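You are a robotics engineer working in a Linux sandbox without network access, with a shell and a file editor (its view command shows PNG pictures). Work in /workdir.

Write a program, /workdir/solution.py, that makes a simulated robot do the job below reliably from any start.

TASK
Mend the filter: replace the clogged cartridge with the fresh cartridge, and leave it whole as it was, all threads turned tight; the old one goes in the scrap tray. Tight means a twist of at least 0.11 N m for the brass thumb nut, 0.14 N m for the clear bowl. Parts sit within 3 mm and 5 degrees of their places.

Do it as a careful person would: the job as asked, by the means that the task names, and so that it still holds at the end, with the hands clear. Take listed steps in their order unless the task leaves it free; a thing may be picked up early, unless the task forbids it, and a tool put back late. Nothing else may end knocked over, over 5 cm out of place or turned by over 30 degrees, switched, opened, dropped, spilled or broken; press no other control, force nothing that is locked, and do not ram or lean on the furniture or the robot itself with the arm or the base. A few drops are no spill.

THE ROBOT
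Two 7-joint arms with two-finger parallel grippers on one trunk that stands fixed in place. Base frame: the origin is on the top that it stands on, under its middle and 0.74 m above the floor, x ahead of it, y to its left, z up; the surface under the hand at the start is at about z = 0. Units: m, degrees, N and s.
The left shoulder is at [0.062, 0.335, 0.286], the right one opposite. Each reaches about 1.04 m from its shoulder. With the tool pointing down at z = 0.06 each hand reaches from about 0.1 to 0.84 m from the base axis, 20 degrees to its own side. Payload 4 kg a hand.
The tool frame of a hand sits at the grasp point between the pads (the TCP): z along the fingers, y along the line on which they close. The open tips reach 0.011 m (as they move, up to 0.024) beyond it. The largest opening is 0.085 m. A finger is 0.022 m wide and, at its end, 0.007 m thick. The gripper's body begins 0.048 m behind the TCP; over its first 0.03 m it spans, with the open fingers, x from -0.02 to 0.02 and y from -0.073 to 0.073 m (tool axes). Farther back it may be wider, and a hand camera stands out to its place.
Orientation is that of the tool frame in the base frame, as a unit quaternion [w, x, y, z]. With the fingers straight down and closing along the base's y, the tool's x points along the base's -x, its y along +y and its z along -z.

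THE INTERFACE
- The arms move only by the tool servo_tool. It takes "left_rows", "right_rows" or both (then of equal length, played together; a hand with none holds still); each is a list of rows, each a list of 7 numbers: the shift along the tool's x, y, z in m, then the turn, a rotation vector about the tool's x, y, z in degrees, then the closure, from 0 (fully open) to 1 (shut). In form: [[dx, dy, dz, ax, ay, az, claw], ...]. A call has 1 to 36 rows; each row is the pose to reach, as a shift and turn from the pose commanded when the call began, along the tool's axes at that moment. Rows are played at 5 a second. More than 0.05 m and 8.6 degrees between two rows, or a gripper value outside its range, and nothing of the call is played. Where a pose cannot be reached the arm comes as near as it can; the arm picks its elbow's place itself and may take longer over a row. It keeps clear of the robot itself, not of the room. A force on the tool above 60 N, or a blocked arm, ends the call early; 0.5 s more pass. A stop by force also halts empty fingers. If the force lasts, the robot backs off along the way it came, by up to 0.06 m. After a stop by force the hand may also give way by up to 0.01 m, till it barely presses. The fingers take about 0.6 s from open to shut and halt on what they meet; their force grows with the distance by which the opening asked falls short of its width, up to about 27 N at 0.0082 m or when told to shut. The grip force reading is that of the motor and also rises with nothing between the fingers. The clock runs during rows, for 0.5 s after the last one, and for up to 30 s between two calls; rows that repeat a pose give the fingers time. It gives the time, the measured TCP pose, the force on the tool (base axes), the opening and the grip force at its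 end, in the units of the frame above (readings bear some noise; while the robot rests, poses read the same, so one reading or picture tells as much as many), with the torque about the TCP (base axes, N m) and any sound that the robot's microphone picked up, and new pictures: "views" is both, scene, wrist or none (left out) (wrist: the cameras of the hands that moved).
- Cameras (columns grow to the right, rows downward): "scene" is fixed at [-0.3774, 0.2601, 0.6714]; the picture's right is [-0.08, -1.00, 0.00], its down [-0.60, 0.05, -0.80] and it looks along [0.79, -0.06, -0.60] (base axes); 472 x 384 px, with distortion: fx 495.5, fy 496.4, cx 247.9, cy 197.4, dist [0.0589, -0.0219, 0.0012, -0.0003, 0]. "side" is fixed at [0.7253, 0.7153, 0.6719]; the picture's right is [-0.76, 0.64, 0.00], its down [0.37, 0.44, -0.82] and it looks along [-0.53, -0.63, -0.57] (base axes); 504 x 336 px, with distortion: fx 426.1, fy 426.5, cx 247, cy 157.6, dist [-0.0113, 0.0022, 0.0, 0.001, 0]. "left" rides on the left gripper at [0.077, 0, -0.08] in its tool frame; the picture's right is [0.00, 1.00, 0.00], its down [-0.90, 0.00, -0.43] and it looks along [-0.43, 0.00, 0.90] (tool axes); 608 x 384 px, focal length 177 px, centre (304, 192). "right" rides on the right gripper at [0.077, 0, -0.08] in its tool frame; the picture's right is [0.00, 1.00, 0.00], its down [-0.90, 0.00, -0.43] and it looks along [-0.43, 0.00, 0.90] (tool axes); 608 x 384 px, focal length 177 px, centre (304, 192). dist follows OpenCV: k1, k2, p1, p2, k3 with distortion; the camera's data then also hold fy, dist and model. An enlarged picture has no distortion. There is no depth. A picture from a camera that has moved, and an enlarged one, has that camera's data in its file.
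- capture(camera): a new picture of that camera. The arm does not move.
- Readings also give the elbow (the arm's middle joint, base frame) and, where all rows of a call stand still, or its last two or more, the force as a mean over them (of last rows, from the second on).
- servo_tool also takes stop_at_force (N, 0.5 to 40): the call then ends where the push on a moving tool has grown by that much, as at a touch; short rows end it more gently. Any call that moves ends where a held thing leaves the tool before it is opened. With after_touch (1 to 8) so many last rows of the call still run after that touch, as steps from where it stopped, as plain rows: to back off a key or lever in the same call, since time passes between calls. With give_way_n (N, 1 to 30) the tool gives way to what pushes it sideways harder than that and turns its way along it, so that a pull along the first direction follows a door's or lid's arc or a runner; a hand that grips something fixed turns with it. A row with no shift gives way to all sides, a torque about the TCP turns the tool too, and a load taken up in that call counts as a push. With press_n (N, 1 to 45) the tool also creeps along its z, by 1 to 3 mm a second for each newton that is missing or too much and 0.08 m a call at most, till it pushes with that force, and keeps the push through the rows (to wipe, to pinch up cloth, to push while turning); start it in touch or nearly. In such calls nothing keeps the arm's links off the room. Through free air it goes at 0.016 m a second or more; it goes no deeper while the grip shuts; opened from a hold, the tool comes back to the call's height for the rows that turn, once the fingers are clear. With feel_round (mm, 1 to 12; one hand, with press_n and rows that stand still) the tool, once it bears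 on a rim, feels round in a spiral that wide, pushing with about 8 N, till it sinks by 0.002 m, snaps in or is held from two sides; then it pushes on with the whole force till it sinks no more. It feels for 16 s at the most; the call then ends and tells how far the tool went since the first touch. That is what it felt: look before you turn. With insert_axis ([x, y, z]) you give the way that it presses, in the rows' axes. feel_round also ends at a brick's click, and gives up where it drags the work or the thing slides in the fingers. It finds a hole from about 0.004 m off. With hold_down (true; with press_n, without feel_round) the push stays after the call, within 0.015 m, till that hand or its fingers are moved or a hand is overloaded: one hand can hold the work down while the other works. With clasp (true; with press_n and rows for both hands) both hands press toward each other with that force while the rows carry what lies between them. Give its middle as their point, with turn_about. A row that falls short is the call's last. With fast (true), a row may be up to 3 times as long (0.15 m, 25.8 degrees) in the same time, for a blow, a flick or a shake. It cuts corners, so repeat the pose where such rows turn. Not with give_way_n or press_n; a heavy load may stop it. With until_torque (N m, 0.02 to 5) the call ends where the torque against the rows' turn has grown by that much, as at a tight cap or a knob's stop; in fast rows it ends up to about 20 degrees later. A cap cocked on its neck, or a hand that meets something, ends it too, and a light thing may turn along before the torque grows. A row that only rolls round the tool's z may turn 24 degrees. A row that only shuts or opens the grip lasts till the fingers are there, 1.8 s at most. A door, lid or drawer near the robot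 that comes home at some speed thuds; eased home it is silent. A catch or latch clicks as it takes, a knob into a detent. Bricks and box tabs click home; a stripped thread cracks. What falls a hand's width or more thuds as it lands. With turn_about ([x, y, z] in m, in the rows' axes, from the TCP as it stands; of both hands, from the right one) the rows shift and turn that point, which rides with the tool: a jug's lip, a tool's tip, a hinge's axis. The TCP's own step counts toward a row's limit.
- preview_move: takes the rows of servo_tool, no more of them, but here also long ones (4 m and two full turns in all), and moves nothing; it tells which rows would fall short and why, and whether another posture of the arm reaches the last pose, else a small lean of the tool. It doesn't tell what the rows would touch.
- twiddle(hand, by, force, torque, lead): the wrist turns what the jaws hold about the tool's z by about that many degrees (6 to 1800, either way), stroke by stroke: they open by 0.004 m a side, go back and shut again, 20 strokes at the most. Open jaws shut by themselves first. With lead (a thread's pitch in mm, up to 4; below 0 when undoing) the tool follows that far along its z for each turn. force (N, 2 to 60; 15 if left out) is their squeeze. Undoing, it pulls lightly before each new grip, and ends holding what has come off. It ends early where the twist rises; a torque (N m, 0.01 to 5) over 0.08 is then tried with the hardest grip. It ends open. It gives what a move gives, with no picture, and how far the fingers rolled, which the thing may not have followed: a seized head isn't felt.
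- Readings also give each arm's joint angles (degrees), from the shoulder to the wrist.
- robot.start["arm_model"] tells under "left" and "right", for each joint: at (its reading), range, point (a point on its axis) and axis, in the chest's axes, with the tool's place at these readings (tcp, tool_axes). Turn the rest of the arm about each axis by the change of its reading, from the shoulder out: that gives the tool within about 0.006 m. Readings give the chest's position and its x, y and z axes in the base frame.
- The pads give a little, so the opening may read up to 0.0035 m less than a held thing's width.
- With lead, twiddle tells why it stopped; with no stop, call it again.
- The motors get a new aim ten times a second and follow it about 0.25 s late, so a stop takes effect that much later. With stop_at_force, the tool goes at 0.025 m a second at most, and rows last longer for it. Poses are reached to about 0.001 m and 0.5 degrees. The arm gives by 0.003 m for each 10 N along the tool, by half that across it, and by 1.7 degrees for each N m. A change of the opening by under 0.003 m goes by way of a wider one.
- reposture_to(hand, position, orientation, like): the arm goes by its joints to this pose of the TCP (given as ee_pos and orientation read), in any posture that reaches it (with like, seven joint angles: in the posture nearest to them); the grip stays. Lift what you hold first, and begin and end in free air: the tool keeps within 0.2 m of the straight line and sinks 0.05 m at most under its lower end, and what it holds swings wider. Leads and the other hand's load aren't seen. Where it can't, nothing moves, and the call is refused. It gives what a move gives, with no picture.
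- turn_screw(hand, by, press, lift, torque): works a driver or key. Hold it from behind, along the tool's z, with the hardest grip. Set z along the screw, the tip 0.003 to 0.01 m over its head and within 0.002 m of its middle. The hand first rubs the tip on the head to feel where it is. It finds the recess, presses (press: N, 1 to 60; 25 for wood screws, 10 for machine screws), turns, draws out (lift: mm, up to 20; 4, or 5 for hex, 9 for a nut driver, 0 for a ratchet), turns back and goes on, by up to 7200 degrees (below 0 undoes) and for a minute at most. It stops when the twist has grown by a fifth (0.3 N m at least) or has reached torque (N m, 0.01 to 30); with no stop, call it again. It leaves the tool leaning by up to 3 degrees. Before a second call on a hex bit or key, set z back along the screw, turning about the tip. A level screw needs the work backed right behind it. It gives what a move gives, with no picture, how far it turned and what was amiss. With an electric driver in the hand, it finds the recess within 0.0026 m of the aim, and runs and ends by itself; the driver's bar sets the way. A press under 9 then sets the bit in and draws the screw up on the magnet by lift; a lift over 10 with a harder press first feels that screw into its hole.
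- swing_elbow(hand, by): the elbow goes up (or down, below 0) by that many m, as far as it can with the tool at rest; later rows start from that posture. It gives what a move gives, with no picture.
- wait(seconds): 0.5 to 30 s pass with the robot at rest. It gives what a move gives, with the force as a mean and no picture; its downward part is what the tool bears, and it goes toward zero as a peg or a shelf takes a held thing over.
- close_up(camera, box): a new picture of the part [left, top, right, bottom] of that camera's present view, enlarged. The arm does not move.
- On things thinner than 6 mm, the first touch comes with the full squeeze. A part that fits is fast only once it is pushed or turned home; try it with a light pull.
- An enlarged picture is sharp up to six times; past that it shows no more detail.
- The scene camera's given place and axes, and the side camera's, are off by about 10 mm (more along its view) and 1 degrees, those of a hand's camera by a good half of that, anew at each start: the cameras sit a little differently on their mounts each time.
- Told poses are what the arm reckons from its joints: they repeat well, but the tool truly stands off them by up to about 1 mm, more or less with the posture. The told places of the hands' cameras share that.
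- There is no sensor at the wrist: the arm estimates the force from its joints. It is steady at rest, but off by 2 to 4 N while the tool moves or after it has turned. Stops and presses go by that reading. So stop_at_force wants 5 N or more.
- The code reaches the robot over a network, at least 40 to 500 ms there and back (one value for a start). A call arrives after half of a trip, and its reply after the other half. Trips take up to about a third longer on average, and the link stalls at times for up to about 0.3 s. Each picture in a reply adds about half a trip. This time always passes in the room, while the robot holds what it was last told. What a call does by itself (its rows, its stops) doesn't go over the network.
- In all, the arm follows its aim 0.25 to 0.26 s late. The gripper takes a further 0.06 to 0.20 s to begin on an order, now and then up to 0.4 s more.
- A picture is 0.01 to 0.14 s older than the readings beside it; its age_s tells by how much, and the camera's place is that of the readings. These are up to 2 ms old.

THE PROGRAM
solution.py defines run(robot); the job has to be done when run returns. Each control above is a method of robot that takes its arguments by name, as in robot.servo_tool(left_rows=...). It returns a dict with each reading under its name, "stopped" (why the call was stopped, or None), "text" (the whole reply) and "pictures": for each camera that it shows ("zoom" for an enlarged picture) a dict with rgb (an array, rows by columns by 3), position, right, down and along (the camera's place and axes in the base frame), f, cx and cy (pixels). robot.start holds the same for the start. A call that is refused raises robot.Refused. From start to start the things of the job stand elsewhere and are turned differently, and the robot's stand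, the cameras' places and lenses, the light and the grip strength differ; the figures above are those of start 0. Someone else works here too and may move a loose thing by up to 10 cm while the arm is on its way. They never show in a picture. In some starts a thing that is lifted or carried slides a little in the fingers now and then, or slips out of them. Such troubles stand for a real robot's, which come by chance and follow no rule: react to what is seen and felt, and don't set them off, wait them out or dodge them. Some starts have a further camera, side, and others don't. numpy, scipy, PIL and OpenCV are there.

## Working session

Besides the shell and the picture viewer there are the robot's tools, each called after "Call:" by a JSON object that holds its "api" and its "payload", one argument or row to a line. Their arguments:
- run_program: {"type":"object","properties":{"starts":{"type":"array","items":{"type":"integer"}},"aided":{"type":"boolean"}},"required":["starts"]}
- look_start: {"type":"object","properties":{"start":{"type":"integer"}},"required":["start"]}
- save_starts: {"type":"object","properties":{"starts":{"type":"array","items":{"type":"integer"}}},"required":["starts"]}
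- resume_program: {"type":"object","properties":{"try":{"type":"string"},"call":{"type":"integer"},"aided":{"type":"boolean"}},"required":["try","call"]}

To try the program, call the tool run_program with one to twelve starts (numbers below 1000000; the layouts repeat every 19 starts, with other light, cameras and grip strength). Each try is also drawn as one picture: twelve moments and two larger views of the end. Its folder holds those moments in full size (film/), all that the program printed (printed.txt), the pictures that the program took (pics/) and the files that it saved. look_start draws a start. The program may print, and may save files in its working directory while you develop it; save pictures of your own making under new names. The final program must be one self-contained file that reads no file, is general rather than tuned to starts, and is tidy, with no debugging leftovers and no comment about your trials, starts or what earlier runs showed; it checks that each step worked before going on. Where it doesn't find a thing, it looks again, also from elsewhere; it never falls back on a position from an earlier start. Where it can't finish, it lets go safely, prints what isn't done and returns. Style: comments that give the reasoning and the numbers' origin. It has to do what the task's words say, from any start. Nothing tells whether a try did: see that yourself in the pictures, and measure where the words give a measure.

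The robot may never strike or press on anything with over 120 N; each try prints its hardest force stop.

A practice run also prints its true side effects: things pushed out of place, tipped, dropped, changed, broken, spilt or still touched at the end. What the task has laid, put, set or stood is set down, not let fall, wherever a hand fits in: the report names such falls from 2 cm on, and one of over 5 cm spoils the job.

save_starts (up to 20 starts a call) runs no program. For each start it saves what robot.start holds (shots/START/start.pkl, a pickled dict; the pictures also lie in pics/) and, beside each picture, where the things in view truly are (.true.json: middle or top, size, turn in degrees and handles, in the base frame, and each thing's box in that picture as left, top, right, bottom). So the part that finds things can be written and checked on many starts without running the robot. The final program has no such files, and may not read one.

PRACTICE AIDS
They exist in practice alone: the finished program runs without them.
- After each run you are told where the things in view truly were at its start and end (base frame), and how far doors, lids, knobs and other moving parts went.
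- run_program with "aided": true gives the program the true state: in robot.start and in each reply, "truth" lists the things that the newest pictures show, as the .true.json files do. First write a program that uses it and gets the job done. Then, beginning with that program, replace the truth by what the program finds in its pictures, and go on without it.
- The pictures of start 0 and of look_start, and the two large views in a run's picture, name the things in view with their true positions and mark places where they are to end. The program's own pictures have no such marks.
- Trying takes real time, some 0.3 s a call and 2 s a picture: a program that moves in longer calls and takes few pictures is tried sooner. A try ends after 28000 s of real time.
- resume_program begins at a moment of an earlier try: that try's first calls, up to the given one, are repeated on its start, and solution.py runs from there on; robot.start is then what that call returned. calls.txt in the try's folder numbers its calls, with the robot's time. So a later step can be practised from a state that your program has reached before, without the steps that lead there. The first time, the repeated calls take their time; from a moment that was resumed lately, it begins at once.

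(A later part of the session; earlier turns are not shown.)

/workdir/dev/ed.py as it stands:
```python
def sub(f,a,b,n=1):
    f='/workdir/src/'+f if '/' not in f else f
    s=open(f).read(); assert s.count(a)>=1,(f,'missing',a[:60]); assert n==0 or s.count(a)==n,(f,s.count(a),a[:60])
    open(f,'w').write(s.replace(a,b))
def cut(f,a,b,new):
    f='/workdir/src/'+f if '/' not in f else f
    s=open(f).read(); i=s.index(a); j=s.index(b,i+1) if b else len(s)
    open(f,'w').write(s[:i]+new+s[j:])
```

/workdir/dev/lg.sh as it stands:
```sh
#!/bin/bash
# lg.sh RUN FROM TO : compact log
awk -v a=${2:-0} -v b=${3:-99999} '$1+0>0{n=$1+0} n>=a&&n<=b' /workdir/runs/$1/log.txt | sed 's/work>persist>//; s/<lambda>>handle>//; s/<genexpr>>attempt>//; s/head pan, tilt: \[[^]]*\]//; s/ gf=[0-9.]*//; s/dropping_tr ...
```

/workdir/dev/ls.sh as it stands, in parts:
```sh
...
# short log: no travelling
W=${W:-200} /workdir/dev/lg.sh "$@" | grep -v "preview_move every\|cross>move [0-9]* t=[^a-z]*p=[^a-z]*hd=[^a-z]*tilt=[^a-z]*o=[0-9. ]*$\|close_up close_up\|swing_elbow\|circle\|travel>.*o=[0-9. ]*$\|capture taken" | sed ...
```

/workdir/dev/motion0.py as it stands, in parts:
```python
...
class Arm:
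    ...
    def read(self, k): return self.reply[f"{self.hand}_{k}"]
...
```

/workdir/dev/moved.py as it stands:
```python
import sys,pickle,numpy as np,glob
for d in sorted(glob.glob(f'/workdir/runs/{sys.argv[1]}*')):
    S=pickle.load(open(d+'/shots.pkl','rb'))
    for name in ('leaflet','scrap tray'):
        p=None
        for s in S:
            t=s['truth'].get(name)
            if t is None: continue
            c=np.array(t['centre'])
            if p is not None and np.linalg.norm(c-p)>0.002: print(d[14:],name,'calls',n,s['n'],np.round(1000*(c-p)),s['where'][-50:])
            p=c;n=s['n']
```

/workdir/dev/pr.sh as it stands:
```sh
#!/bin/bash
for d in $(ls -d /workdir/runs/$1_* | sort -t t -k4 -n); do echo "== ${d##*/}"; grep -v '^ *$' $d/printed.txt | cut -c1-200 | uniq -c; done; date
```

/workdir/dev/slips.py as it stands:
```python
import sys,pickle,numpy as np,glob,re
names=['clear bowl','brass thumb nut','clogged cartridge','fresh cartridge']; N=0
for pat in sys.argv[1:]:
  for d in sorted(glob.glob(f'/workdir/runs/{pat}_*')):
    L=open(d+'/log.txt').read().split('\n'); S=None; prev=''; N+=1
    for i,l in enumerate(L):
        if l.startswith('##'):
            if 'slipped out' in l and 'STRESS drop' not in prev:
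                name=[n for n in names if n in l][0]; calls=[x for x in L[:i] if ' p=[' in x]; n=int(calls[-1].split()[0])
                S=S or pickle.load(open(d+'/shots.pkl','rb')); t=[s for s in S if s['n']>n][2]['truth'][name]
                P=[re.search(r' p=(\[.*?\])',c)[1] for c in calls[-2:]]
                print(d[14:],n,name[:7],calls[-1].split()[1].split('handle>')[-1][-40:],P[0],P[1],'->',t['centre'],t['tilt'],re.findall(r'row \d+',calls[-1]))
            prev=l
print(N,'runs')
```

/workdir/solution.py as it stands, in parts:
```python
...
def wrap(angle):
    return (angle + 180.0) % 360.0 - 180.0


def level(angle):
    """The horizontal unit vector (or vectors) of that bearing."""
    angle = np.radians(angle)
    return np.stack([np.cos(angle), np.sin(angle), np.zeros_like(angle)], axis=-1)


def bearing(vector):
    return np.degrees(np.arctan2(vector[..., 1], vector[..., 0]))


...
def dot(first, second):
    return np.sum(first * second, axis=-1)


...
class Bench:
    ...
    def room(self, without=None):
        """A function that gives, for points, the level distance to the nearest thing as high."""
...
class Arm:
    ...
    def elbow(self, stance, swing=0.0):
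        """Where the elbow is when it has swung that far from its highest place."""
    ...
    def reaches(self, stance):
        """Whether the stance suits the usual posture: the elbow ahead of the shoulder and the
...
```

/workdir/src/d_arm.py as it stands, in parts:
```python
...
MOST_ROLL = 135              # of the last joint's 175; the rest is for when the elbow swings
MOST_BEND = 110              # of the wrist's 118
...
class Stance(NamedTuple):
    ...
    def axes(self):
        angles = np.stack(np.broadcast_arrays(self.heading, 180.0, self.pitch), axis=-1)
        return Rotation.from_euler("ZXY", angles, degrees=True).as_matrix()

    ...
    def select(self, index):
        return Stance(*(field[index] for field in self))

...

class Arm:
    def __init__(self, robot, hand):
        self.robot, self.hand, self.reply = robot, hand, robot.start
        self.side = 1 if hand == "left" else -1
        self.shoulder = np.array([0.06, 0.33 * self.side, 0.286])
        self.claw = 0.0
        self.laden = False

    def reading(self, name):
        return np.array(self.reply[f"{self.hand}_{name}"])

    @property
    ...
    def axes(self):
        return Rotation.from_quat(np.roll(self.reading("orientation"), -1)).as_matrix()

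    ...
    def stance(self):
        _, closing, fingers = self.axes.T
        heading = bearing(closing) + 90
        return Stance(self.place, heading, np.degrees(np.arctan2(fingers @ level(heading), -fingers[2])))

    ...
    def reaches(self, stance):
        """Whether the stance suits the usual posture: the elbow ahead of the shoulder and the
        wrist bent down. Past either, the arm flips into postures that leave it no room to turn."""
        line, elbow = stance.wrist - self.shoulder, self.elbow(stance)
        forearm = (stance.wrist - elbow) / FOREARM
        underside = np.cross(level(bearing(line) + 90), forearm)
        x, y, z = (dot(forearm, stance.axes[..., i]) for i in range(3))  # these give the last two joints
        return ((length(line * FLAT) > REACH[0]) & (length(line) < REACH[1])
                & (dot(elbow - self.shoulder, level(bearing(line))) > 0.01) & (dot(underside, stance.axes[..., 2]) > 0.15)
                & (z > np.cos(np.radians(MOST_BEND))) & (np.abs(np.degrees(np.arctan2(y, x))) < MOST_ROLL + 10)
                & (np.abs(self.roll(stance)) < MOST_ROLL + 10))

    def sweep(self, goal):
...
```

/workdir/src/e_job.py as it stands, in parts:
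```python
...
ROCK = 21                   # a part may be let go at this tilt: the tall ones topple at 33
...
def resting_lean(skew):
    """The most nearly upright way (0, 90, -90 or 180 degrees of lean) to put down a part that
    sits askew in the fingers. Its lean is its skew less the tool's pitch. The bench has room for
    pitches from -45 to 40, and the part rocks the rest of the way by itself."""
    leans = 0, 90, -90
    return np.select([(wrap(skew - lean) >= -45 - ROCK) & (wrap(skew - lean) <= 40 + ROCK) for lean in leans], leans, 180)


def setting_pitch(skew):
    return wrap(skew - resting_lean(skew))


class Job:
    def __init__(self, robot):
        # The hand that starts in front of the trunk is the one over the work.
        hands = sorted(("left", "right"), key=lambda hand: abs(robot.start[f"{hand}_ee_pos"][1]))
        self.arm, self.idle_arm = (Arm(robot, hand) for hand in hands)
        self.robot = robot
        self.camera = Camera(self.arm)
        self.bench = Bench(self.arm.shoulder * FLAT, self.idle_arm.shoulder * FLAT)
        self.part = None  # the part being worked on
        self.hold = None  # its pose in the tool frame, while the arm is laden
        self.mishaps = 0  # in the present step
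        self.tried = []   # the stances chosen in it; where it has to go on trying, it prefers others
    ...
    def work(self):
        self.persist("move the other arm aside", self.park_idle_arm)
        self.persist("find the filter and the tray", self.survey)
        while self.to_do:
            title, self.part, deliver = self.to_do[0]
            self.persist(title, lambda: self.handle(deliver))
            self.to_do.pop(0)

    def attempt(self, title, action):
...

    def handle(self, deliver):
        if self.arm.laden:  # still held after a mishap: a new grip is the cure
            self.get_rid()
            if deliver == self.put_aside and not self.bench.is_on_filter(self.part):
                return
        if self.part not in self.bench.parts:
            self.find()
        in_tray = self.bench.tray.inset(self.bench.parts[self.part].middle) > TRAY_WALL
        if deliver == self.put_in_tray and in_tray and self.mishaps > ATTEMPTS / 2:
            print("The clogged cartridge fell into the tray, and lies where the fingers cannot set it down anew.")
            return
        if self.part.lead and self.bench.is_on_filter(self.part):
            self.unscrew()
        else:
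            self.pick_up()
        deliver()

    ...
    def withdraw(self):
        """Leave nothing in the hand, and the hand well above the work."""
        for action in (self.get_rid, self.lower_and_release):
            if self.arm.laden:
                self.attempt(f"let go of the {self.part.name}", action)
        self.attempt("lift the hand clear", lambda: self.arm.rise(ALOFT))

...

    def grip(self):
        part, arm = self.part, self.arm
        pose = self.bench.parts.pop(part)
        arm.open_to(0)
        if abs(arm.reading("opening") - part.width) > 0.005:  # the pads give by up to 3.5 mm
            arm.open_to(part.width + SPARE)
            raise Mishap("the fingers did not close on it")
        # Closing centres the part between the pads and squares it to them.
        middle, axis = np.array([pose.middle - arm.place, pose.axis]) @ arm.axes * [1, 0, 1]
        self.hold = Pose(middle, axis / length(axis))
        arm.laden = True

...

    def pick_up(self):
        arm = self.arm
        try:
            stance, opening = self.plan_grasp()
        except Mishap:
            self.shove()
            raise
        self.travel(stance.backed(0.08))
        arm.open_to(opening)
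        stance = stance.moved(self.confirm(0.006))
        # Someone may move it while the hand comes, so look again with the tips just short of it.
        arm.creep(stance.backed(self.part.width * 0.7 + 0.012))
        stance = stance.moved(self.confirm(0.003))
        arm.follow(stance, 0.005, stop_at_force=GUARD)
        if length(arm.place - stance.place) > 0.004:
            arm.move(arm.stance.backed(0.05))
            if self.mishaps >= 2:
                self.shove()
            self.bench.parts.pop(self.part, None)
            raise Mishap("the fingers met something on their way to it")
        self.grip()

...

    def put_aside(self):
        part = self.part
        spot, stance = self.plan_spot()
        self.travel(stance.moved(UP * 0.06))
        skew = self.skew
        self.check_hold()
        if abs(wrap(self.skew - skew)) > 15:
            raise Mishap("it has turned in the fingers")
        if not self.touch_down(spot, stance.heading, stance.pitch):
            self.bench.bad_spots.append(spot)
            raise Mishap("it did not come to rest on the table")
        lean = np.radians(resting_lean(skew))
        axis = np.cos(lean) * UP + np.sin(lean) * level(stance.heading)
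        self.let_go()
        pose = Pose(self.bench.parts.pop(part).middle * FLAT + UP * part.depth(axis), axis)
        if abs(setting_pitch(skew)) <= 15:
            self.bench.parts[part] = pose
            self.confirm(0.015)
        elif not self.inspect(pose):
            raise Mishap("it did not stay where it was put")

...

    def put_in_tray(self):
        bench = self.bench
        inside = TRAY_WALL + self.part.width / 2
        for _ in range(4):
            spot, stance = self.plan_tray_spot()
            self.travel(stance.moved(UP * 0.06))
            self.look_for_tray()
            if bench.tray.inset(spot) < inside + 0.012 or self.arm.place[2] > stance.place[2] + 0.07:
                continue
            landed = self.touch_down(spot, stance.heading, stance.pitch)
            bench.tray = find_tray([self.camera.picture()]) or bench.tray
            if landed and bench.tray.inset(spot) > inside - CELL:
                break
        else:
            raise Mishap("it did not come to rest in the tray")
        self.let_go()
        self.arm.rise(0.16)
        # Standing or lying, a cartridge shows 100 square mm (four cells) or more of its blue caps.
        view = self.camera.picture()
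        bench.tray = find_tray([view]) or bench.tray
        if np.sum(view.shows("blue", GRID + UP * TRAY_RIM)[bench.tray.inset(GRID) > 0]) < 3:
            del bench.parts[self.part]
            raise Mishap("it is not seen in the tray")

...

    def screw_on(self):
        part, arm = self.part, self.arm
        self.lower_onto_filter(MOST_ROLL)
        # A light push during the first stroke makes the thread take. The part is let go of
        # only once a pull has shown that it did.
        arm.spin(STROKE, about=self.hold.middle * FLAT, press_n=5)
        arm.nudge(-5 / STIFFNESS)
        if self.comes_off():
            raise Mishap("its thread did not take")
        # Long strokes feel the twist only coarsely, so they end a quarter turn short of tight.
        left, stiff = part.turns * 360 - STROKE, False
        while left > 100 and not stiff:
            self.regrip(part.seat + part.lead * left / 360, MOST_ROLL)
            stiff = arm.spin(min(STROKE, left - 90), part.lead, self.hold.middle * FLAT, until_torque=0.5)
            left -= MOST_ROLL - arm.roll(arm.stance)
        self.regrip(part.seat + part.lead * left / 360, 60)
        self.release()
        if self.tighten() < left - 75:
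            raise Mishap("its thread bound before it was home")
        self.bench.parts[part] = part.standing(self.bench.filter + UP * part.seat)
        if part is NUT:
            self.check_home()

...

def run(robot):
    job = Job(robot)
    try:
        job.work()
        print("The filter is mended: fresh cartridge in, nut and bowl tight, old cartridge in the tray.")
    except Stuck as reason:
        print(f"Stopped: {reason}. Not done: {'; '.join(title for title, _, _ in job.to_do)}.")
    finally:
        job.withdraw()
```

Call:
{"api": "run_program", "payload": {
  "starts": [70,71,72,73,74,75,76,77,78,79,80,81],
  "aided": true
}}

```text
start 70: the program ran to its end; ended at 641 s after 305 calls; force stops 0; side effects: none; picture: runs/023_start70/film.png
truly, at the start (base frame, m): fresh cartridge middle [0.158, -0.007, 0.026], turned 30.0 degrees; brass thumb nut middle [0.223, 0.074, 0.106], turned -135.0 degrees; clear bowl middle [0.223, 0.074, 0.087], turned -135.0 degrees; clogged cartridge middle [0.223, 0.074, 0.072], turned -135.0 degrees; scrap tray top [0.407, 0.244, 0.004], turned -135.0 degrees; leaflet middle [0.415, -0.028, 0.133], turned -138.0 degrees; scrap tray middle [0.407, 0.244, 0.02], turned -135.0 degrees
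truly, at the end (base frame, m): fresh cartridge middle [0.223, 0.074, 0.072], turned 58.0 degrees; brass thumb nut middle [0.223, 0.074, 0.106], turned 113.0 degrees; clear bowl middle [0.223, 0.074, 0.087], turned -46.0 degrees; clogged cartridge middle [0.405, 0.245, 0.03], turned -90.0 degrees; scrap tray top [0.407, 0.244, 0.004], turned -135.0 degrees; leaflet middle [0.415, -0.028, 0.133], turned -138.0 degrees; scrap tray middle [0.407, 0.244, 0.02], turned -135.0 degrees

start 71: the program ran to its end; ended at 639 s after 306 calls; force stops 0; side effects: none; picture: runs/023_start71/film.png
truly, at the start (base frame, m): fresh cartridge middle [0.084, -0.089, 0.026], turned 3.0 degrees; brass thumb nut middle [0.205, 0.11, 0.106], turned -90.0 degrees; clear bowl middle [0.205, 0.11, 0.087], turned -90.0 degrees; clogged cartridge middle [0.205, 0.11, 0.072], turned -90.0 degrees; scrap tray top [0.215, 0.36, 0.004], turned -90.0 degrees; leaflet middle [0.486, -0.004, 0.133], turned -92.0 degrees; scrap tray middle [0.215, 0.36, 0.02], turned -90.0 degrees
truly, at the end (base frame, m): fresh cartridge middle [0.206, 0.109, 0.072], turned 75.0 degrees; brass thumb nut middle [0.205, 0.11, 0.106], turned 153.0 degrees; clear bowl middle [0.205, 0.11, 0.087], turned 3.0 degrees; clogged cartridge middle [0.214, 0.344, 0.03], turned -94.0 degrees; scrap tray top [0.215, 0.36, 0.004], turned -90.0 degrees; leaflet middle [0.486, -0.004, 0.133], turned -92.0 degrees; scrap tray middle [0.215, 0.36, 0.02], turned -90.0 degrees

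start 72: the program ran to its end; ended at 676 s after 266 calls; force stops 0; side effects: none; picture: runs/023_start72/film.png
truly, at the start (base frame, m): fresh cartridge middle [0.226, -0.046, 0.026], turned -144.0 degrees; brass thumb nut middle [0.305, 0.11, 0.106], turned -90.0 degrees; clear bowl middle [0.305, 0.11, 0.087], turned -90.0 degrees; clogged cartridge middle [0.305, 0.11, 0.072], turned -90.0 degrees; scrap tray top [0.315, 0.36, 0.004], turned -90.0 degrees; leaflet middle [0.556, 0.12, 0.133], turned -84.0 degrees; scrap tray middle [0.315, 0.36, 0.02], turned -90.0 degrees
truly, at the end (base frame, m): fresh cartridge middle [0.305, 0.11, 0.072], turned -143.0 degrees; brass thumb nut middle [0.305, 0.11, 0.106], turned 169.0 degrees; clear bowl middle [0.305, 0.11, 0.087], turned 0.0 degrees; clogged cartridge middle [0.32, 0.364, 0.03], turned -108.0 degrees; scrap tray top [0.315, 0.36, 0.004], turned -90.0 degrees; leaflet middle [0.556, 0.12, 0.133], turned -84.0 degrees; scrap tray middle [0.315, 0.36, 0.02], turned -90.0 degrees

start 73: the program ran to its end; ended at 666 s after 265 calls; force stops 0; side effects: none; picture: runs/023_start73/film.png
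truly, at the start (base frame, m): fresh cartridge middle [0.366, -0.168, 0.026], turned 112.0 degrees; brass thumb nut middle [0.305, 0.11, 0.106], turned -90.0 degrees; clear bowl middle [0.305, 0.11, 0.087], turned -90.0 degrees; clogged cartridge middle [0.305, 0.11, 0.072], turned -90.0 degrees; scrap tray top [0.315, 0.36, 0.004], turned -90.0 degrees; leaflet middle [0.534, 0.013, 0.133], turned -87.0 degrees; scrap tray middle [0.315, 0.36, 0.02], turned -90.0 degrees
truly, at the end (base frame, m): fresh cartridge middle [0.305, 0.11, 0.072], turned 63.0 degrees; brass thumb nut middle [0.305, 0.11, 0.106], turned 137.0 degrees; clear bowl middle [0.305, 0.11, 0.087], turned 0.0 degrees; clogged cartridge middle [0.324, 0.362, 0.03], turned -111.0 degrees; scrap tray top [0.315, 0.36, 0.004], turned -90.0 degrees; leaflet middle [0.534, 0.013, 0.133], turned -87.0 degrees; scrap tray middle [0.315, 0.36, 0.02], turned -90.0 degrees

start 74: the program ran to its end; ended at 675 s after 268 calls; force stops 0; side effects: none; picture: runs/023_start74/film.png
truly, at the start (base frame, m): fresh cartridge middle [0.138, -0.126, 0.026], turned -72.0 degrees; brass thumb nut middle [0.205, -0.09, 0.106], turned -90.0 degrees; clear bowl middle [0.205, -0.09, 0.087], turned -90.0 degrees; clogged cartridge middle [0.205, -0.09, 0.072], turned -90.0 degrees; scrap tray top [0.215, 0.16, 0.004], turned -90.0 degrees; leaflet middle [0.454, -0.171, 0.133], turned -108.0 degrees
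truly, at the end (base frame, m): fresh cartridge middle [0.204, -0.089, 0.072], turned -142.0 degrees; brass thumb nut middle [0.205, -0.09, 0.106], turned 147.0 degrees; clear bowl middle [0.205, -0.09, 0.087], turned -3.0 degrees; clogged cartridge middle [0.209, 0.165, 0.03], turned -59.0 degrees; scrap tray top [0.215, 0.16, 0.004], turned -90.0 degrees; leaflet middle [0.454, -0.171, 0.133], turned -108.0 degrees; scrap tray middle [0.215, 0.16, 0.02], turned -90.0 degrees

start 75: the program ran to its end; ended at 642 s after 240 calls; force stops 0; side effects: none; picture: runs/023_start75/film.png
truly, at the start (base frame, m): fresh cartridge middle [0.257, -0.009, 0.026], turned 3.0 degrees; brass thumb nut middle [0.305, 0.11, 0.106], turned -90.0 degrees; clear bowl middle [0.305, 0.11, 0.087], turned -90.0 degrees; clogged cartridge middle [0.305, 0.11, 0.072], turned -90.0 degrees; scrap tray top [0.315, 0.36, 0.004], turned -90.0 degrees; leaflet middle [0.547, 0.063, 0.133], turned -104.0 degrees; scrap tray middle [0.315, 0.36, 0.02], turned -90.0 degrees
truly, at the end (base frame, m): fresh cartridge middle [0.304, 0.109, 0.072], turned 13.0 degrees; brass thumb nut middle [0.305, 0.11, 0.106], turned 169.0 degrees; clear bowl middle [0.305, 0.11, 0.087], turned 1.0 degrees; clogged cartridge middle [0.32, 0.365, 0.03], turned -108.0 degrees; scrap tray top [0.315, 0.36, 0.004], turned -90.0 degrees; leaflet middle [0.547, 0.063, 0.133], turned -104.0 degrees; scrap tray middle [0.315, 0.36, 0.02], turned -90.0 degrees

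start 76: the program ran to its end; ended at 904 s after 380 calls; force stops 0; side effects: none; picture: runs/023_start76/film.png
truly, at the start (base frame, m): fresh cartridge middle [0.086, 0.113, 0.026], turned -34.0 degrees; brass thumb nut middle [0.223, 0.074, 0.106], turned -135.0 degrees; clear bowl middle [0.223, 0.074, 0.087], turned -135.0 degrees; clogged cartridge middle [0.223, 0.074, 0.072], turned -135.0 degrees; scrap tray top [0.407, 0.244, 0.004], turned -135.0 degrees; leaflet middle [0.424, -0.057, 0.133], turned -148.0 degrees; scrap tray middle [0.407, 0.244, 0.02], turned -135.0 degrees
truly, at the end (base frame, m): fresh cartridge middle [0.223, 0.074, 0.072], turned -126.0 degrees; brass thumb nut middle [0.223, 0.074, 0.106], turned 117.0 degrees; clear bowl middle [0.223, 0.074, 0.087], turned -142.0 degrees; clogged cartridge middle [0.41, 0.24, 0.03], turned -90.0 degrees; scrap tray top [0.407, 0.244, 0.004], turned -135.0 degrees; leaflet middle [0.424, -0.057, 0.133], turned -148.0 degrees; scrap tray middle [0.407, 0.244, 0.02], turned -135.0 degrees

start 77: the program ran to its end; ended at 669 s after 316 calls; force stops 0; side effects: none; picture: runs/023_start77/film.png
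truly, at the start (base frame, m): fresh cartridge middle [0.096, 0.011, 0.026], turned -60.0 degrees; brass thumb nut middle [0.223, 0.074, 0.106], turned -135.0 degrees; clear bowl middle [0.223, 0.074, 0.087], turned -135.0 degrees; clogged cartridge middle [0.223, 0.074, 0.072], turned -135.0 degrees; scrap tray top [0.407, 0.244, 0.004], turned -135.0 degrees; leaflet middle [0.412, -0.109, 0.133], turned -137.0 degrees; scrap tray middle [0.407, 0.244, 0.02], turned -135.0 degrees
truly, at the end (base frame, m): fresh cartridge middle [0.222, 0.074, 0.072], turned -13.0 degrees; brass thumb nut middle [0.223, 0.074, 0.106], turned 75.0 degrees; clear bowl middle [0.223, 0.074, 0.087], turned -46.0 degrees; clogged cartridge middle [0.41, 0.244, 0.03], turned -70.0 degrees; scrap tray top [0.407, 0.244, 0.004], turned -135.0 degrees; leaflet middle [0.412, -0.109, 0.133], turned -137.0 degrees; scrap tray middle [0.407, 0.244, 0.02], turned -135.0 degrees

start 78: the program ran to its end; ended at 616 s after 264 calls; force stops 0; side effects: none; picture: runs/023_start78/film.png
truly, at the start (base frame, m): fresh cartridge middle [0.212, 0.01, 0.026], turned -160.0 degrees; brass thumb nut middle [0.205, 0.11, 0.106], turned -90.0 degrees; clear bowl middle [0.205, 0.11, 0.087], turned -90.0 degrees; clogged cartridge middle [0.205, 0.11, 0.072], turned -90.0 degrees; scrap tray top [0.215, 0.36, 0.004], turned -90.0 degrees; leaflet middle [0.471, 0.089, 0.133], turned -77.0 degrees
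truly, at the end (base frame, m): fresh cartridge middle [0.206, 0.109, 0.072], turned -157.0 degrees; brass thumb nut middle [0.205, 0.11, 0.106], turned 153.0 degrees; clear bowl middle [0.205, 0.11, 0.087], turned -10.0 degrees; clogged cartridge middle [0.214, 0.34, 0.03], turned -105.0 degrees; scrap tray top [0.215, 0.36, 0.004], turned -90.0 degrees; leaflet middle [0.471, 0.089, 0.133], turned -77.0 degrees; scrap tray middle [0.215, 0.36, 0.02], turned -90.0 degrees

start 79: the program ran to its end; ended at 624 s after 301 calls; force stops 0; side effects: none; picture: runs/023_start79/film.png
truly, at the start (base frame, m): fresh cartridge middle [0.075, 0.112, 0.026], turned 133.0 degrees; brass thumb nut middle [0.223, 0.074, 0.106], turned -135.0 degrees; clear bowl middle [0.223, 0.074, 0.087], turned -135.0 degrees; clogged cartridge middle [0.223, 0.074, 0.072], turned -135.0 degrees; scrap tray top [0.407, 0.244, 0.004], turned -135.0 degrees; leaflet middle [0.419, -0.083, 0.133], turned -117.0 degrees; scrap tray middle [0.407, 0.244, 0.02], turned -135.0 degrees
truly, at the end (base frame, m): fresh cartridge middle [0.222, 0.075, 0.072], turned -158.0 degrees; brass thumb nut middle [0.223, 0.074, 0.106], turned 124.0 degrees; clear bowl middle [0.223, 0.074, 0.087], turned -54.0 degrees; clogged cartridge middle [0.406, 0.239, 0.03], turned -70.0 degrees; scrap tray top [0.407, 0.244, 0.004], turned -135.0 degrees; leaflet middle [0.419, -0.083, 0.133], turned -117.0 degrees; scrap tray middle [0.407, 0.244, 0.02], turned -135.0 degrees

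start 80: the program ran to its end; ended at 631 s after 288 calls; force stops 0; side effects: none; picture: runs/023_start80/film.png
truly, at the start (base frame, m): fresh cartridge middle [0.025, -0.111, 0.026], turned 156.0 degrees; brass thumb nut middle [0.223, 0.074, 0.106], turned -135.0 degrees; clear bowl middle [0.223, 0.074, 0.087], turned -135.0 degrees; clogged cartridge middle [0.223, 0.074, 0.072], turned -135.0 degrees; scrap tray top [0.407, 0.244, 0.004], turned -135.0 degrees; leaflet middle [0.451, -0.108, 0.133], turned -132.0 degrees; scrap tray middle [0.407, 0.244, 0.02], turned -135.0 degrees
truly, at the end (base frame, m): fresh cartridge middle [0.223, 0.074, 0.072], turned -166.0 degrees; brass thumb nut middle [0.223, 0.074, 0.106], turned 87.0 degrees; clear bowl middle [0.223, 0.074, 0.087], turned -43.0 degrees; clogged cartridge middle [0.405, 0.245, 0.03], turned -90.0 degrees; scrap tray top [0.407, 0.244, 0.004], turned -135.0 degrees; leaflet middle [0.451, -0.108, 0.133], turned -132.0 degrees; scrap tray middle [0.407, 0.244, 0.02], turned -135.0 degrees

start 81: the program ran to its end; ended at 615 s after 266 calls; force stops 0; side effects: none; picture: runs/023_start81/film.png
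truly, at the start (base frame, m): fresh cartridge middle [0.209, 0.018, 0.026], turned 164.0 degrees; brass thumb nut middle [0.305, 0.11, 0.106], turned -90.0 degrees; clear bowl middle [0.305, 0.11, 0.087], turned -90.0 degrees; clogged cartridge middle [0.305, 0.11, 0.072], turned -90.0 degrees; scrap tray top [0.315, 0.36, 0.004], turned -90.0 degrees; scrap tray middle [0.315, 0.36, 0.02], turned -90.0 degrees; leaflet middle [0.556, 0.244, 0.133], turned -98.0 degrees
truly, at the end (base frame, m): fresh cartridge middle [0.304, 0.111, 0.072], turned 155.0 degrees; brass thumb nut middle [0.305, 0.11, 0.106], turned 148.0 degrees; clear bowl middle [0.305, 0.11, 0.087], turned 1.0 degrees; clogged cartridge middle [0.318, 0.369, 0.03], turned -111.0 degrees; scrap tray top [0.315, 0.36, 0.004], turned -90.0 degrees; leaflet middle [0.556, 0.244, 0.133], turned -98.0 degrees; scrap tray middle [0.315, 0.36, 0.02], turned -90.0 degrees
```

```bash
cd /workdir; dev/pr.sh 023; python3 dev/moved.py 023; grep -c "leant\|blocked" runs/023_*/log.txt | grep -v ":0"; python3 dev/slips.py 023
```

```text
== 023_start70
      1 screw the brass thumb nut tight: it is no longer where it was
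      1 The filter is mended: fresh cartridge in, nut and bowl tight, old cartridge in the tray.
== 023_start71
      1 The filter is mended: fresh cartridge in, nut and bowl tight, old cartridge in the tray.
== 023_start72
      1 The filter is mended: fresh cartridge in, nut and bowl tight, old cartridge in the tray.
== 023_start73
      1 The filter is mended: fresh cartridge in, nut and bowl tight, old cartridge in the tray.
== 023_start74
      1 The filter is mended: fresh cartridge in, nut and bowl tight, old cartridge in the tray.
== 023_start75
      1 The filter is mended: fresh cartridge in, nut and bowl tight, old cartridge in the tray.
== 023_start76
      1 screw the clear bowl tight: it does not go down onto the filter
      1 screw the clear bowl tight: it is no longer where it was
      1 The filter is mended: fresh cartridge in, nut and bowl tight, old cartridge in the tray.
== 023_start77
      1 The filter is mended: fresh cartridge in, nut and bowl tight, old cartridge in the tray.
== 023_start78
      1 The filter is mended: fresh cartridge in, nut and bowl tight, old cartridge in the tray.
== 023_start79
      1 screw the clear bowl tight: it is no longer where it was
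      1 The filter is mended: fresh cartridge in, nut and bowl tight, old cartridge in the tray.
== 023_start80
      1 The filter is mended: fresh cartridge in, nut and bowl tight, old cartridge in the tray.
== 023_start81
      1 The filter is mended: fresh cartridge in, nut and bowl tight, old cartridge in the tray.
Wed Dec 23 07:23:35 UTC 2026
12 runs
```

```bash
cd /workdir; for s in 70 74 76; do grep twiddle runs/023_start$s/log.txt | sed 's/work>persist>//; s/<lambda>>handle>//; s/head pan, tilt: \[[^]]*\]//; s/ el=\[[^]]*\]//; s/ q=\[[^]]*\]//; s/, / /g' | cut -c1-420; done
```

```text
263 attempt>screw_on>tighten twiddle {'by': 540 'lead': 1.0 'force': 25 'torque': 0.2} t=524.8 p=[0.2232 0.0744 0.1244] hd=71 tilt=0.3 F=[1.3 -3.5 -2.9] o=0.0397 gf=0.1 fingers rolled: 95.0 | strokes: 3 | stopped: the twist at the wrist rose to the torque asked for
264 attempt>screw_on>tighten twiddle {'by': 540 'lead': 1.0 'force': 25 'torque': 0.2} t=536.6 p=[0.223 0.074 0.1243] hd=68 tilt=0.3 F=[2.4 -6.1 -2.7] o=0.0384 gf=0.0 fingers rolled: 1.0 | strokes: 2 | stopped: the twist at the wrist rose to the torque asked for
302 attempt>screw_on>tighten twiddle {'by': 540 'lead': 3.0 'force': 25 'torque': 0.3} t=625.5 p=[0.2228 0.0742 0.1087] hd=29 tilt=0.2 F=[1.8 -3.3 -4.1] o=0.0672 gf=0.1 fingers rolled: 72.0 | strokes: 3 | stopped: the twist at the wrist rose to the torque asked for
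303 attempt>screw_on>tighten twiddle {'by': 540 'lead': 3.0 'force': 25 'torque': 0.3} t=637.2 p=[0.2228 0.0742 0.1087] hd=28 tilt=0.2 F=[2.8 -4.8 -4.8] o=0.0653 gf=0.1 fingers rolled: 1.0 | strokes: 2 | stopped: the twist at the wrist rose to the torque asked for
221 attempt>screw_on>tighten twiddle {'by': 540 'lead': 1.0 'force': 25 'torque': 0.2} t=526.9 p=[0.2044 -0.0904 0.1244] hd=-75 tilt=0.5 F=[-1.3 0.6 -1.7] o=0.0397 gf=0.0 fingers rolled: 94.0 | strokes: 3 | stopped: the twist at the wrist rose to the torque asked for
222 attempt>screw_on>tighten twiddle {'by': 540 'lead': 1.0 'force': 25 'torque': 0.2} t=542.1 p=[0.2044 -0.0903 0.1245] hd=-139 tilt=0.3 F=[-1.4 -0.6 -0.4] o=0.0384 gf=0.1 fingers rolled: 61.0 | strokes: 3 | stopped: the twist at the wrist rose to the torque asked for
223 attempt>screw_on>tighten twiddle {'by': 540 'lead': 1.0 'force': 25 'torque': 0.2} t=554.2 p=[0.2045 -0.0903 0.1242] hd=-141 tilt=0.1 F=[-1.7 0.7 -0.3] o=0.0384 gf=0.1 fingers rolled: 1.0 | strokes: 2 | stopped: the twist at the wrist rose to the torque asked for
265 attempt>screw_on>tighten twiddle {'by': 540 'lead': 3.0 'force': 25 'torque': 0.3} t=658.3 p=[0.2046 -0.09 0.1084] hd=-109 tilt=0.2 F=[-1.3 0.6 -1.8] o=0.0672 gf=0.1 fingers rolled: 70.0 | strokes: 3 | stopped: the twist at the wrist rose to the torque asked for
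266 attempt>screw_on>tighten twiddle {'by': 540 'lead': 3.0 'force': 25 'torque': 0.3} t=670.5 p=[0.2049 -0.0893 0.1082] hd=-115 tilt=0.1 F=[-1.2 0.4 -1.4] o=0.0653 gf=0.1 fingers rolled: 1.0 | strokes: 2 | stopped: the twist at the wrist rose to the torque asked for
225 attempt>screw_on>tighten twiddle {'by': 540 'lead': 1.0 'force': 25 'torque': 0.2} t=553.5 p=[0.2226 0.0736 0.1247] hd=74 tilt=0.2 F=[-2.0 4.4 -0.3] o=0.0396 gf=0.0 fingers rolled: 99.0 | strokes: 3 | stopped: the twist at the wrist rose to the torque asked for
226 attempt>screw_on>tighten twiddle {'by': 540 'lead': 1.0 'force': 25 'torque': 0.2} t=565.2 p=[0.2224 0.0736 0.1246] hd=73 tilt=0.3 F=[-4.8 5.1 0.8] o=0.0384 gf=0.1 fingers rolled: 2.0 | strokes: 2 | stopped: the twist at the wrist rose to the torque asked for
377 attempt>screw_on>tighten twiddle {'by': 540 'lead': 3.0 'force': 25 'torque': 0.3} t=887.2 p=[0.2234 0.0745 0.1089] hd=29 tilt=0.2 F=[-2.3 4.8 0.7] o=0.0672 gf=0.1 fingers rolled: 72.0 | strokes: 3 | stopped: the twist at the wrist rose to the torque asked for
378 attempt>screw_on>tighten twiddle {'by': 540 'lead': 3.0 'force': 25 'torque': 0.3} t=899.4 p=[0.2233 0.0742 0.109] hd=22 tilt=0.2 F=[-1.4 3.1 0.0] o=0.0665 gf=0.1 fingers rolled: 2.0 | strokes: 2 | stopped: the twist at the wrist rose to the torque asked for
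```

```bash
cd /workdir; n=$(grep -B30 -m1 "does not go down" runs/023_start76/log.txt | grep '^[0-9]' | tail -1 | cut -d' ' -f1); W=250 dev/lg.sh 023_start76 $((n-16)) $((n+22))
```

```text
233 attempt>pick_up>open_to 1 t=574.0 p=[0.1798 0.213 0.1415] hd=80 tilt=0.2 F=[-1.6 3.8 0.8] o=0.0715 
234 attempt>pick_up>confirm>close_up close_up 
 FIT confirm clear bowl 0.54 at [0.1805 0.2141 0.0405] ax [0. 0. 1.] moved [0.2 0.4 0. ] ERR [ 0.5 0.1 -0.5] tilt 0
235 attempt>pick_up>creep>move 7 {'stop_at_force': 10} t=577.0 p=[0.1815 0.2142 0.1108] hd=80 tilt=0.2 F=[-0.6 2.2 1.3] o=0.0715 
236 attempt>pick_up>confirm>close_up close_up 
 FIT confirm clear bowl 0.56 at [0.1805 0.2137 0.0405] ax [0. 0. 1.] moved [-0. -0.4 0. ] ERR [ 0.5 -0.3 -0.5] tilt 0
237 attempt>pick_up 10 {'stop_at_force': 10} t=580.9 p=[0.1792 0.214 0.0622] hd=80 tilt=0.2 F=[-0.7 0.6 -0.6] o=0.0715 
238 attempt>pick_up>grip>open_to 1 t=582.8 p=[0.1793 0.2139 0.0623] hd=80 tilt=0.2 F=[-1.0 0.5 -0.8] o=0.0529 
239 attempt>screw_on>lower_onto_filter>travel>rise>move 4 t=585.1 p=[0.18 0.2134 0.1277] hd=80 tilt=0.3 F=[-0.9 -0.5 -1.8] o=0.0515 
240 attempt>screw_on>lower_onto_filter>travel>cross>move 6 t=587.2 p=[0.2084 0.134 0.1543] hd=73 tilt=0.2 F=[-1.3 -1.2 -3.7] o=0.0515 
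241 attempt>screw_on>lower_onto_filter>travel>cross>move 5 t=589.2 p=[0.224 0.0748 0.199] hd=68 tilt=0.7 F=[-0.9 5.0 -1.7] o=0.052 
242 attempt>screw_on>lower_onto_filter>travel>move 1 t=590.3 p=[0.224 0.0732 0.19] hd=68 tilt=0.2 F=[0.5 3.9 2.0] o=0.052 
243 attempt>screw_on>lower_onto_filter>move 17 t=594.7 p=[0.222 0.0728 0.1859] hd=-157 tilt=0.8 F=[1.6 -3.3 -2.5] o=0.052 
244 attempt>screw_on>lower_onto_filter 27 {'stop_at_force': 8} t=597.0 p=[0.2222 0.0731 0.174] hd=-157 tilt=0.6 F=[-1.4 0.5 -0.1] o=0.0515 row 7: TOUCH
245 attempt>screw_on>lower_onto_filter>press 6 {'press_n': 8} t=599.1 p=[0.2215 0.0731 0.1715] hd=-157 tilt=0.5 F=[-4.2 -0.7 6.8] o=0.0515 
246 attempt>screw_on>lower_onto_filter>press>nudge 1 t=600.2 p=[0.2217 0.0723 0.1715] hd=-157 tilt=0.4 F=[-4.0 0.3 0.9] o=0.0515 
247 attempt>screw_on>lower_onto_filter>press 6 {'press_n': 8 'feel_round': 4} t=617.7 p=[0.2177 0.0683 0.1598] hd=-157 tilt=0.3 F=[1.8 -1.8 7.9] o=0.0515 the right tool went since the first touch: [-0.0048 -0.0044 -0.0113]
248 attempt>screw_on>lower_onto_filter>press 6 {'press_n': 8 'feel_round': 4} t=634.9 p=[0.2131 0.0676 0.1576] hd=-158 tilt=0.5 F=[2.2 -2.5 8.1] o=0.0515 the right tool went since the first touch: [-0.0045 -0.0007 -0.0022]
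249 attempt>screw_on>lower_onto_filter>press>nudge 1 t=635.9 p=[0.2129 0.0677 0.1576] hd=-158 tilt=0.5 F=[2.1 -0.6 3.2] o=0.0515 
## screw the clear bowl tight: it does not go down onto the filter
250 attempt>get_rid>comes_off>nudge 1 t=637.0 p=[0.2127 0.0674 0.1619] hd=-158 tilt=0.5 F=[0.2 -0.4 -2.3] o=0.0515 
251 attempt>get_rid>put_aside>plan_spot>choose>can_follow preview_move every row is in reach
252 attempt>get_rid>put_aside>travel>rise>move 2 t=639.6 p=[0.2119 0.0675 0.1923] hd=-158 tilt=0.5 F=[-0.9 -0.4 -1.1] o=0.0515 
253 attempt>get_rid>put_aside>travel>cross>move 6 t=641.8 p=[0.2037 0.1069 0.19] hd=156 tilt=0.3 F=[-1.6 1.8 -0.8] o=0.0515 
254 attempt>get_rid>put_aside>travel>cross>move 6 t=644.0 p=[0.1931 0.1378 0.1417] hd=117 tilt=0.3 F=[-1.5 2.3 0.5] o=0.0515 
255 attempt>get_rid>put_aside>travel>cross>move 5 t=645.9 p=[0.1803 0.1706 0.1311] hd=79 tilt=0.1 F=[-2.6 3.1 0.3] o=0.0515 
256 attempt>get_rid>put_aside>travel>cross>move 5 t=647.8 p=[0.1658 0.1995 0.1277] hd=40 tilt=0.3 F=[-3.7 4.4 1.6] o=0.0515 
257 attempt>get_rid>put_aside>travel>move 1 t=649.0 p=[0.1647 0.1993 0.122] hd=40 tilt=0.2 F=[-3.8 5.0 1.7] o=0.0515 
258 attempt>get_rid>put_aside>touch_down 10 {'stop_at_force': 10} t=651.8 p=[0.1651 0.2009 0.0746] hd=40 tilt=0.3 F=[1.9 -1.5 0.5] o=0.0515 
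259 attempt>get_rid>put_aside>touch_down 36 {'stop_at_force': 6} t=656.4 p=[0.1652 0.2002 0.0445] hd=40 tilt=0.1 F=[-1.1 -0.2 -0.4] o=0.0515 row 18: TOUCH
260 attempt>get_rid>put_aside>let_go>release>open_to 1 t=657.8 p=[0.1653 0.2002 0.0444] hd=40 tilt=0.2 F=[-1.0 -0.4 -1.6] o=0.0713 
261 attempt>get_rid>put_aside>let_go>move 5 t=659.6 p=[0.1647 0.2001 0.1117] hd=40 tilt=0.1 F=[-0.3 0.8 -3.4] o=0.0713 
262 attempt>get_rid>put_aside>confirm>close_up close_up 
 FIT confirm clear bowl 0.11 at [0.175 0.2077 0.0405] ax [0. 0. 1.] moved [9.8 7.5 0. ] ERR [-19. -17.3 14.5] tilt 91
## screw the clear bowl tight: it is no longer where it was
263 attempt>find>open_to 1 t=661.8 p=[0.1647 0.2 0.1115] hd=40 tilt=0.3 F=[-0.1 0.7 -3.1] o=0.0851 
264 attempt>find>rise>move 2 t=663.1 p=[0.1652 0.1996 0.1495] hd=40 tilt=0.4 F=[-1.1 0.3 -2.9] o=0.0851 
265 attempt>find>circle>choose>can_follow preview_move every row is in reach
266 attempt>find>circle>travel>cross>move 4 t=665.5 p=[0.2199 0.2308 0.2595] hd=51 tilt=0.3 F=[-0.3 -0.2 -1.5] o=0.0851 
267 attempt>find>circle>travel>cross>move 3 t=667.0 p=[0.2662 0.2502 0.3388] hd=60 tilt=0.1 F=[0.1 1.3 -2.7] o=0.0851 
268 attempt>find>circle>picture capture taken
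269 attempt>find>circle>choose>can_follow preview_move every row is in reach
270 attempt>find>circle>travel>cross>move 4 t=670.6 p=[0.2124 0.1261 0.3402] hd=45 tilt=0.2 F=[0.2 2.1 -3.0] o=0.0851 
271 attempt>find>circle>travel>cross>move 4 t=672.3 p=[0.164 -0.0003 0.3393] hd=30 tilt=0.3 F=[1.0 1.1 0.0] o=0.0851 
```

```bash
cd /workdir; cat > /tmp/e3.py <<'EOF'
import sys; sys.path.insert(0,'/workdir/dev')
from ed import *
J='e_job.py'
cut(J,'def run(robot):',None,'''def run(robot):
    job = Job(robot)
    try:
        job.work()
        print("The filter is mended: fresh cartridge in, nut and bowl tight, old cartridge in the tray.")
    except Exception as reason:  # Stuck as a rule; whatever it is, the hand still has to come away
        print(f"Stopped: {reason}. Not done: {'; '.join(title for title, _, _ in job.to_do)}.")
    job.withdraw()
''')
EOF
python3 /tmp/e3.py; dev/build.sh; awk 'length>120{print FILENAME": "FNR": "length}' src/*.py; python3 -m pyflakes solution.py; python3 -m pycodestyle --max-line-length=120 solution.py 2>&1 | head; python3 - <<'EOF'
import ast,re
s=open('/workdir/solution.py').read(); t=ast.parse(s)
names=set()
for n in ast.walk(t):
    if isinstance(n,(ast.FunctionDef,ast.ClassDef)): names.add(n.name)
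    if isinstance(n,ast.Name) and isinstance(n.ctx,ast.Store): names.add(n.id)
    if isinstance(n,ast.arg): names.add(n.arg)
    if isinstance(n,ast.Attribute) and isinstance(n.ctx,ast.Store): names.add(n.attr)
print([n for n in names if len(re.findall(r'\b'+n+r'\b',s))<2])
for f in ast.walk(t):
    if isinstance(f,ast.FunctionDef):
        st={n.id for n in ast.walk(f) if isinstance(n,ast.Name) and isinstance(n.ctx,ast.Store)}|{a.arg for a in f.args.args}
        ld={n.id for n in ast.walk(f) if isinstance(n,ast.Name) and isinstance(n.ctx,ast.Load)}
        u=st-ld-{'_','self'}
        if u: print(f.name,u)
print([f.name for f in ast.walk(t) if isinstance(f,ast.FunctionDef) and not ast.get_docstring(f) and f.end_lineno-f.lineno>7])
EOF
```

```text
1502 solution.py
src/d_arm.py: 137: 122
src/e_job.py: 22: 122
src/e_job.py: 135: 127
python3.13: No module named pycodestyle
[]
carve {'count'}
['match', '__init__', 'handle', 'grip', 'pick_up', 'put_aside', 'put_in_tray', 'screw_on']
python3.13: No module named pyflakes
```

```bash
cd /workdir; cat > /tmp/e4.py <<'EOF'
import sys; sys.path.insert(0,'/workdir/dev')
from ed import *
A='d_arm.py'; J='e_job.py'
sub(A,'''                & (dot(elbow - self.shoulder, level(bearing(line))) > 0.01) & (dot(underside, stance.axes[..., 2]) > 0.15)
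                & (z > np.cos(np.radians(MOST_BEND))) & (np.abs(np.degrees(np.arctan2(y, x))) < MOST_ROLL + 10)
''','''                & (dot(elbow - self.shoulder, level(bearing(line))) > 0.01)
                & (dot(underside, stance.axes[..., 2]) > 0.15) & (z > np.cos(np.radians(MOST_BEND)))
                & (np.abs(np.degrees(np.arctan2(y, x))) < MOST_ROLL + 10)
''')
sub(J,'''    return np.select([(wrap(skew - lean) >= -45 - ROCK) & (wrap(skew - lean) <= 40 + ROCK) for lean in leans], leans, 180)
''','''    pitches = [wrap(skew - lean) for lean in leans]
    return np.select([(pitch >= -45 - ROCK) & (pitch <= 40 + ROCK) for pitch in pitches], leans, 180)
''')
sub(J,'''def setting_pitch(skew):
''','''def setting_pitch(skew):
    """The tool's pitch that brings such a part exactly to that lean."""
''')
sub(J,'''    def handle(self, deliver):
''','''    def handle(self, deliver):
        """One attempt at a step, from whatever state the last one left: take the part and deliver it."""
''')
sub(J,'''    def grip(self):
''','''    def grip(self):
        """Shut the fingers, check by their opening that they have the part, and note how it sits."""
''')
sub(J,'''    def pick_up(self):
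''','''    def pick_up(self):
        """Take hold of a loose part. One that cannot be gripped where it is gets shoved for the next attempt."""
''')
sub(J,'''    def put_aside(self):
''','''    def put_aside(self):
        """Set the part down on the table, as nearly upright as its grip allows, and see that it stays."""
''')
sub(J,'''    def put_in_tray(self):
''','''    def put_in_tray(self):
        """Set the part down on the tray's floor, making sure of the tray before and after the descent."""
''')
sub(J,'''    def screw_on(self):
''','''    def screw_on(self):
        """Start the part on its thread, run it down in long strokes and tighten it."""
''')
sub(J,'''class Job:
''','''class Job:
    """The steps of the job, and the looking, checking and mending of mishaps that go with them."""

''')
sub(A,'''class Arm:
''','''class Arm:
    """One arm: its latest readings, what it can reach, and its moves."""

''')
EOF
python3 /tmp/e4.py; dev/build.sh; awk 'length>120' solution.py; python3 - <<'EOF'
import dis,builtins,types,importlib.util
sp=importlib.util.spec_from_file_location('s','/workdir/solution.py'); m=importlib.util.module_from_spec(sp)
import sys; sys.modules['s']=m; sp.loader.exec_module(m)
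def walk(c):
    for i in dis.get_instructions(c):
        if i.opname=='LOAD_GLOBAL' and i.argval not in vars(m) and not hasattr(builtins,i.argval): print('undefined',c.co_name,i.argval)
    for k in c.co_consts:
        if isinstance(k,types.CodeType): walk(k)
walk(compile(open('/workdir/solution.py').read(),'s','exec')); print('ok')
EOF
grep -n -i "truth\|open(\|pickle\|trial\|start [0-9]\|debug" solution.py; md5sum solution.py; cp -r src dev/src_v4
```

```text
1515 solution.py
        return np.all([self.arm.reaches(way) & (room(self.arm.elbow(way, -30)) > 0.05) & (room(self.arm.elbow(way, 30)) > 0.05)
ok
943:        trials = path.moved(np.outer(lifts - 0.012, UP)[:, None])
944:        gaps = clearance(room, trials, balls)
945:        lowest = trials.place[..., 2] + np.min(path.axes[:, 2] @ balls[:, :3].T - balls[:, 3], axis=1)
5a54b81d8dd11a1c2163d447f34f5a0c  solution.py
```

```bash
cd /workdir; cat > /tmp/e5.py <<'EOF'
import sys; sys.path.insert(0,'/workdir/dev')
from ed import *
J='e_job.py'
sub(J,'''        return np.all([self.arm.reaches(way) & (room(self.arm.elbow(way, -30)) > 0.05) & (room(self.arm.elbow(way, 30)) > 0.05)
                       for way in ways], axis=0)''','''        elbow_room = [room(self.arm.elbow(way, swing)) > 0.05 for way in ways for swing in (-30, 30)]
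        return np.all([*map(self.arm.reaches, ways), *elbow_room], axis=0)''')
sub(J,'trials','raised',0)
EOF
python3 /tmp/e5.py; dev/build.sh; awk 'length>120' solution.py; md5sum solution.py; rm -r dev/src_v4; cp -r src dev/src_v4
```

```text
1515 solution.py
acf05535cb3186087337dae713d6c992  solution.py
```

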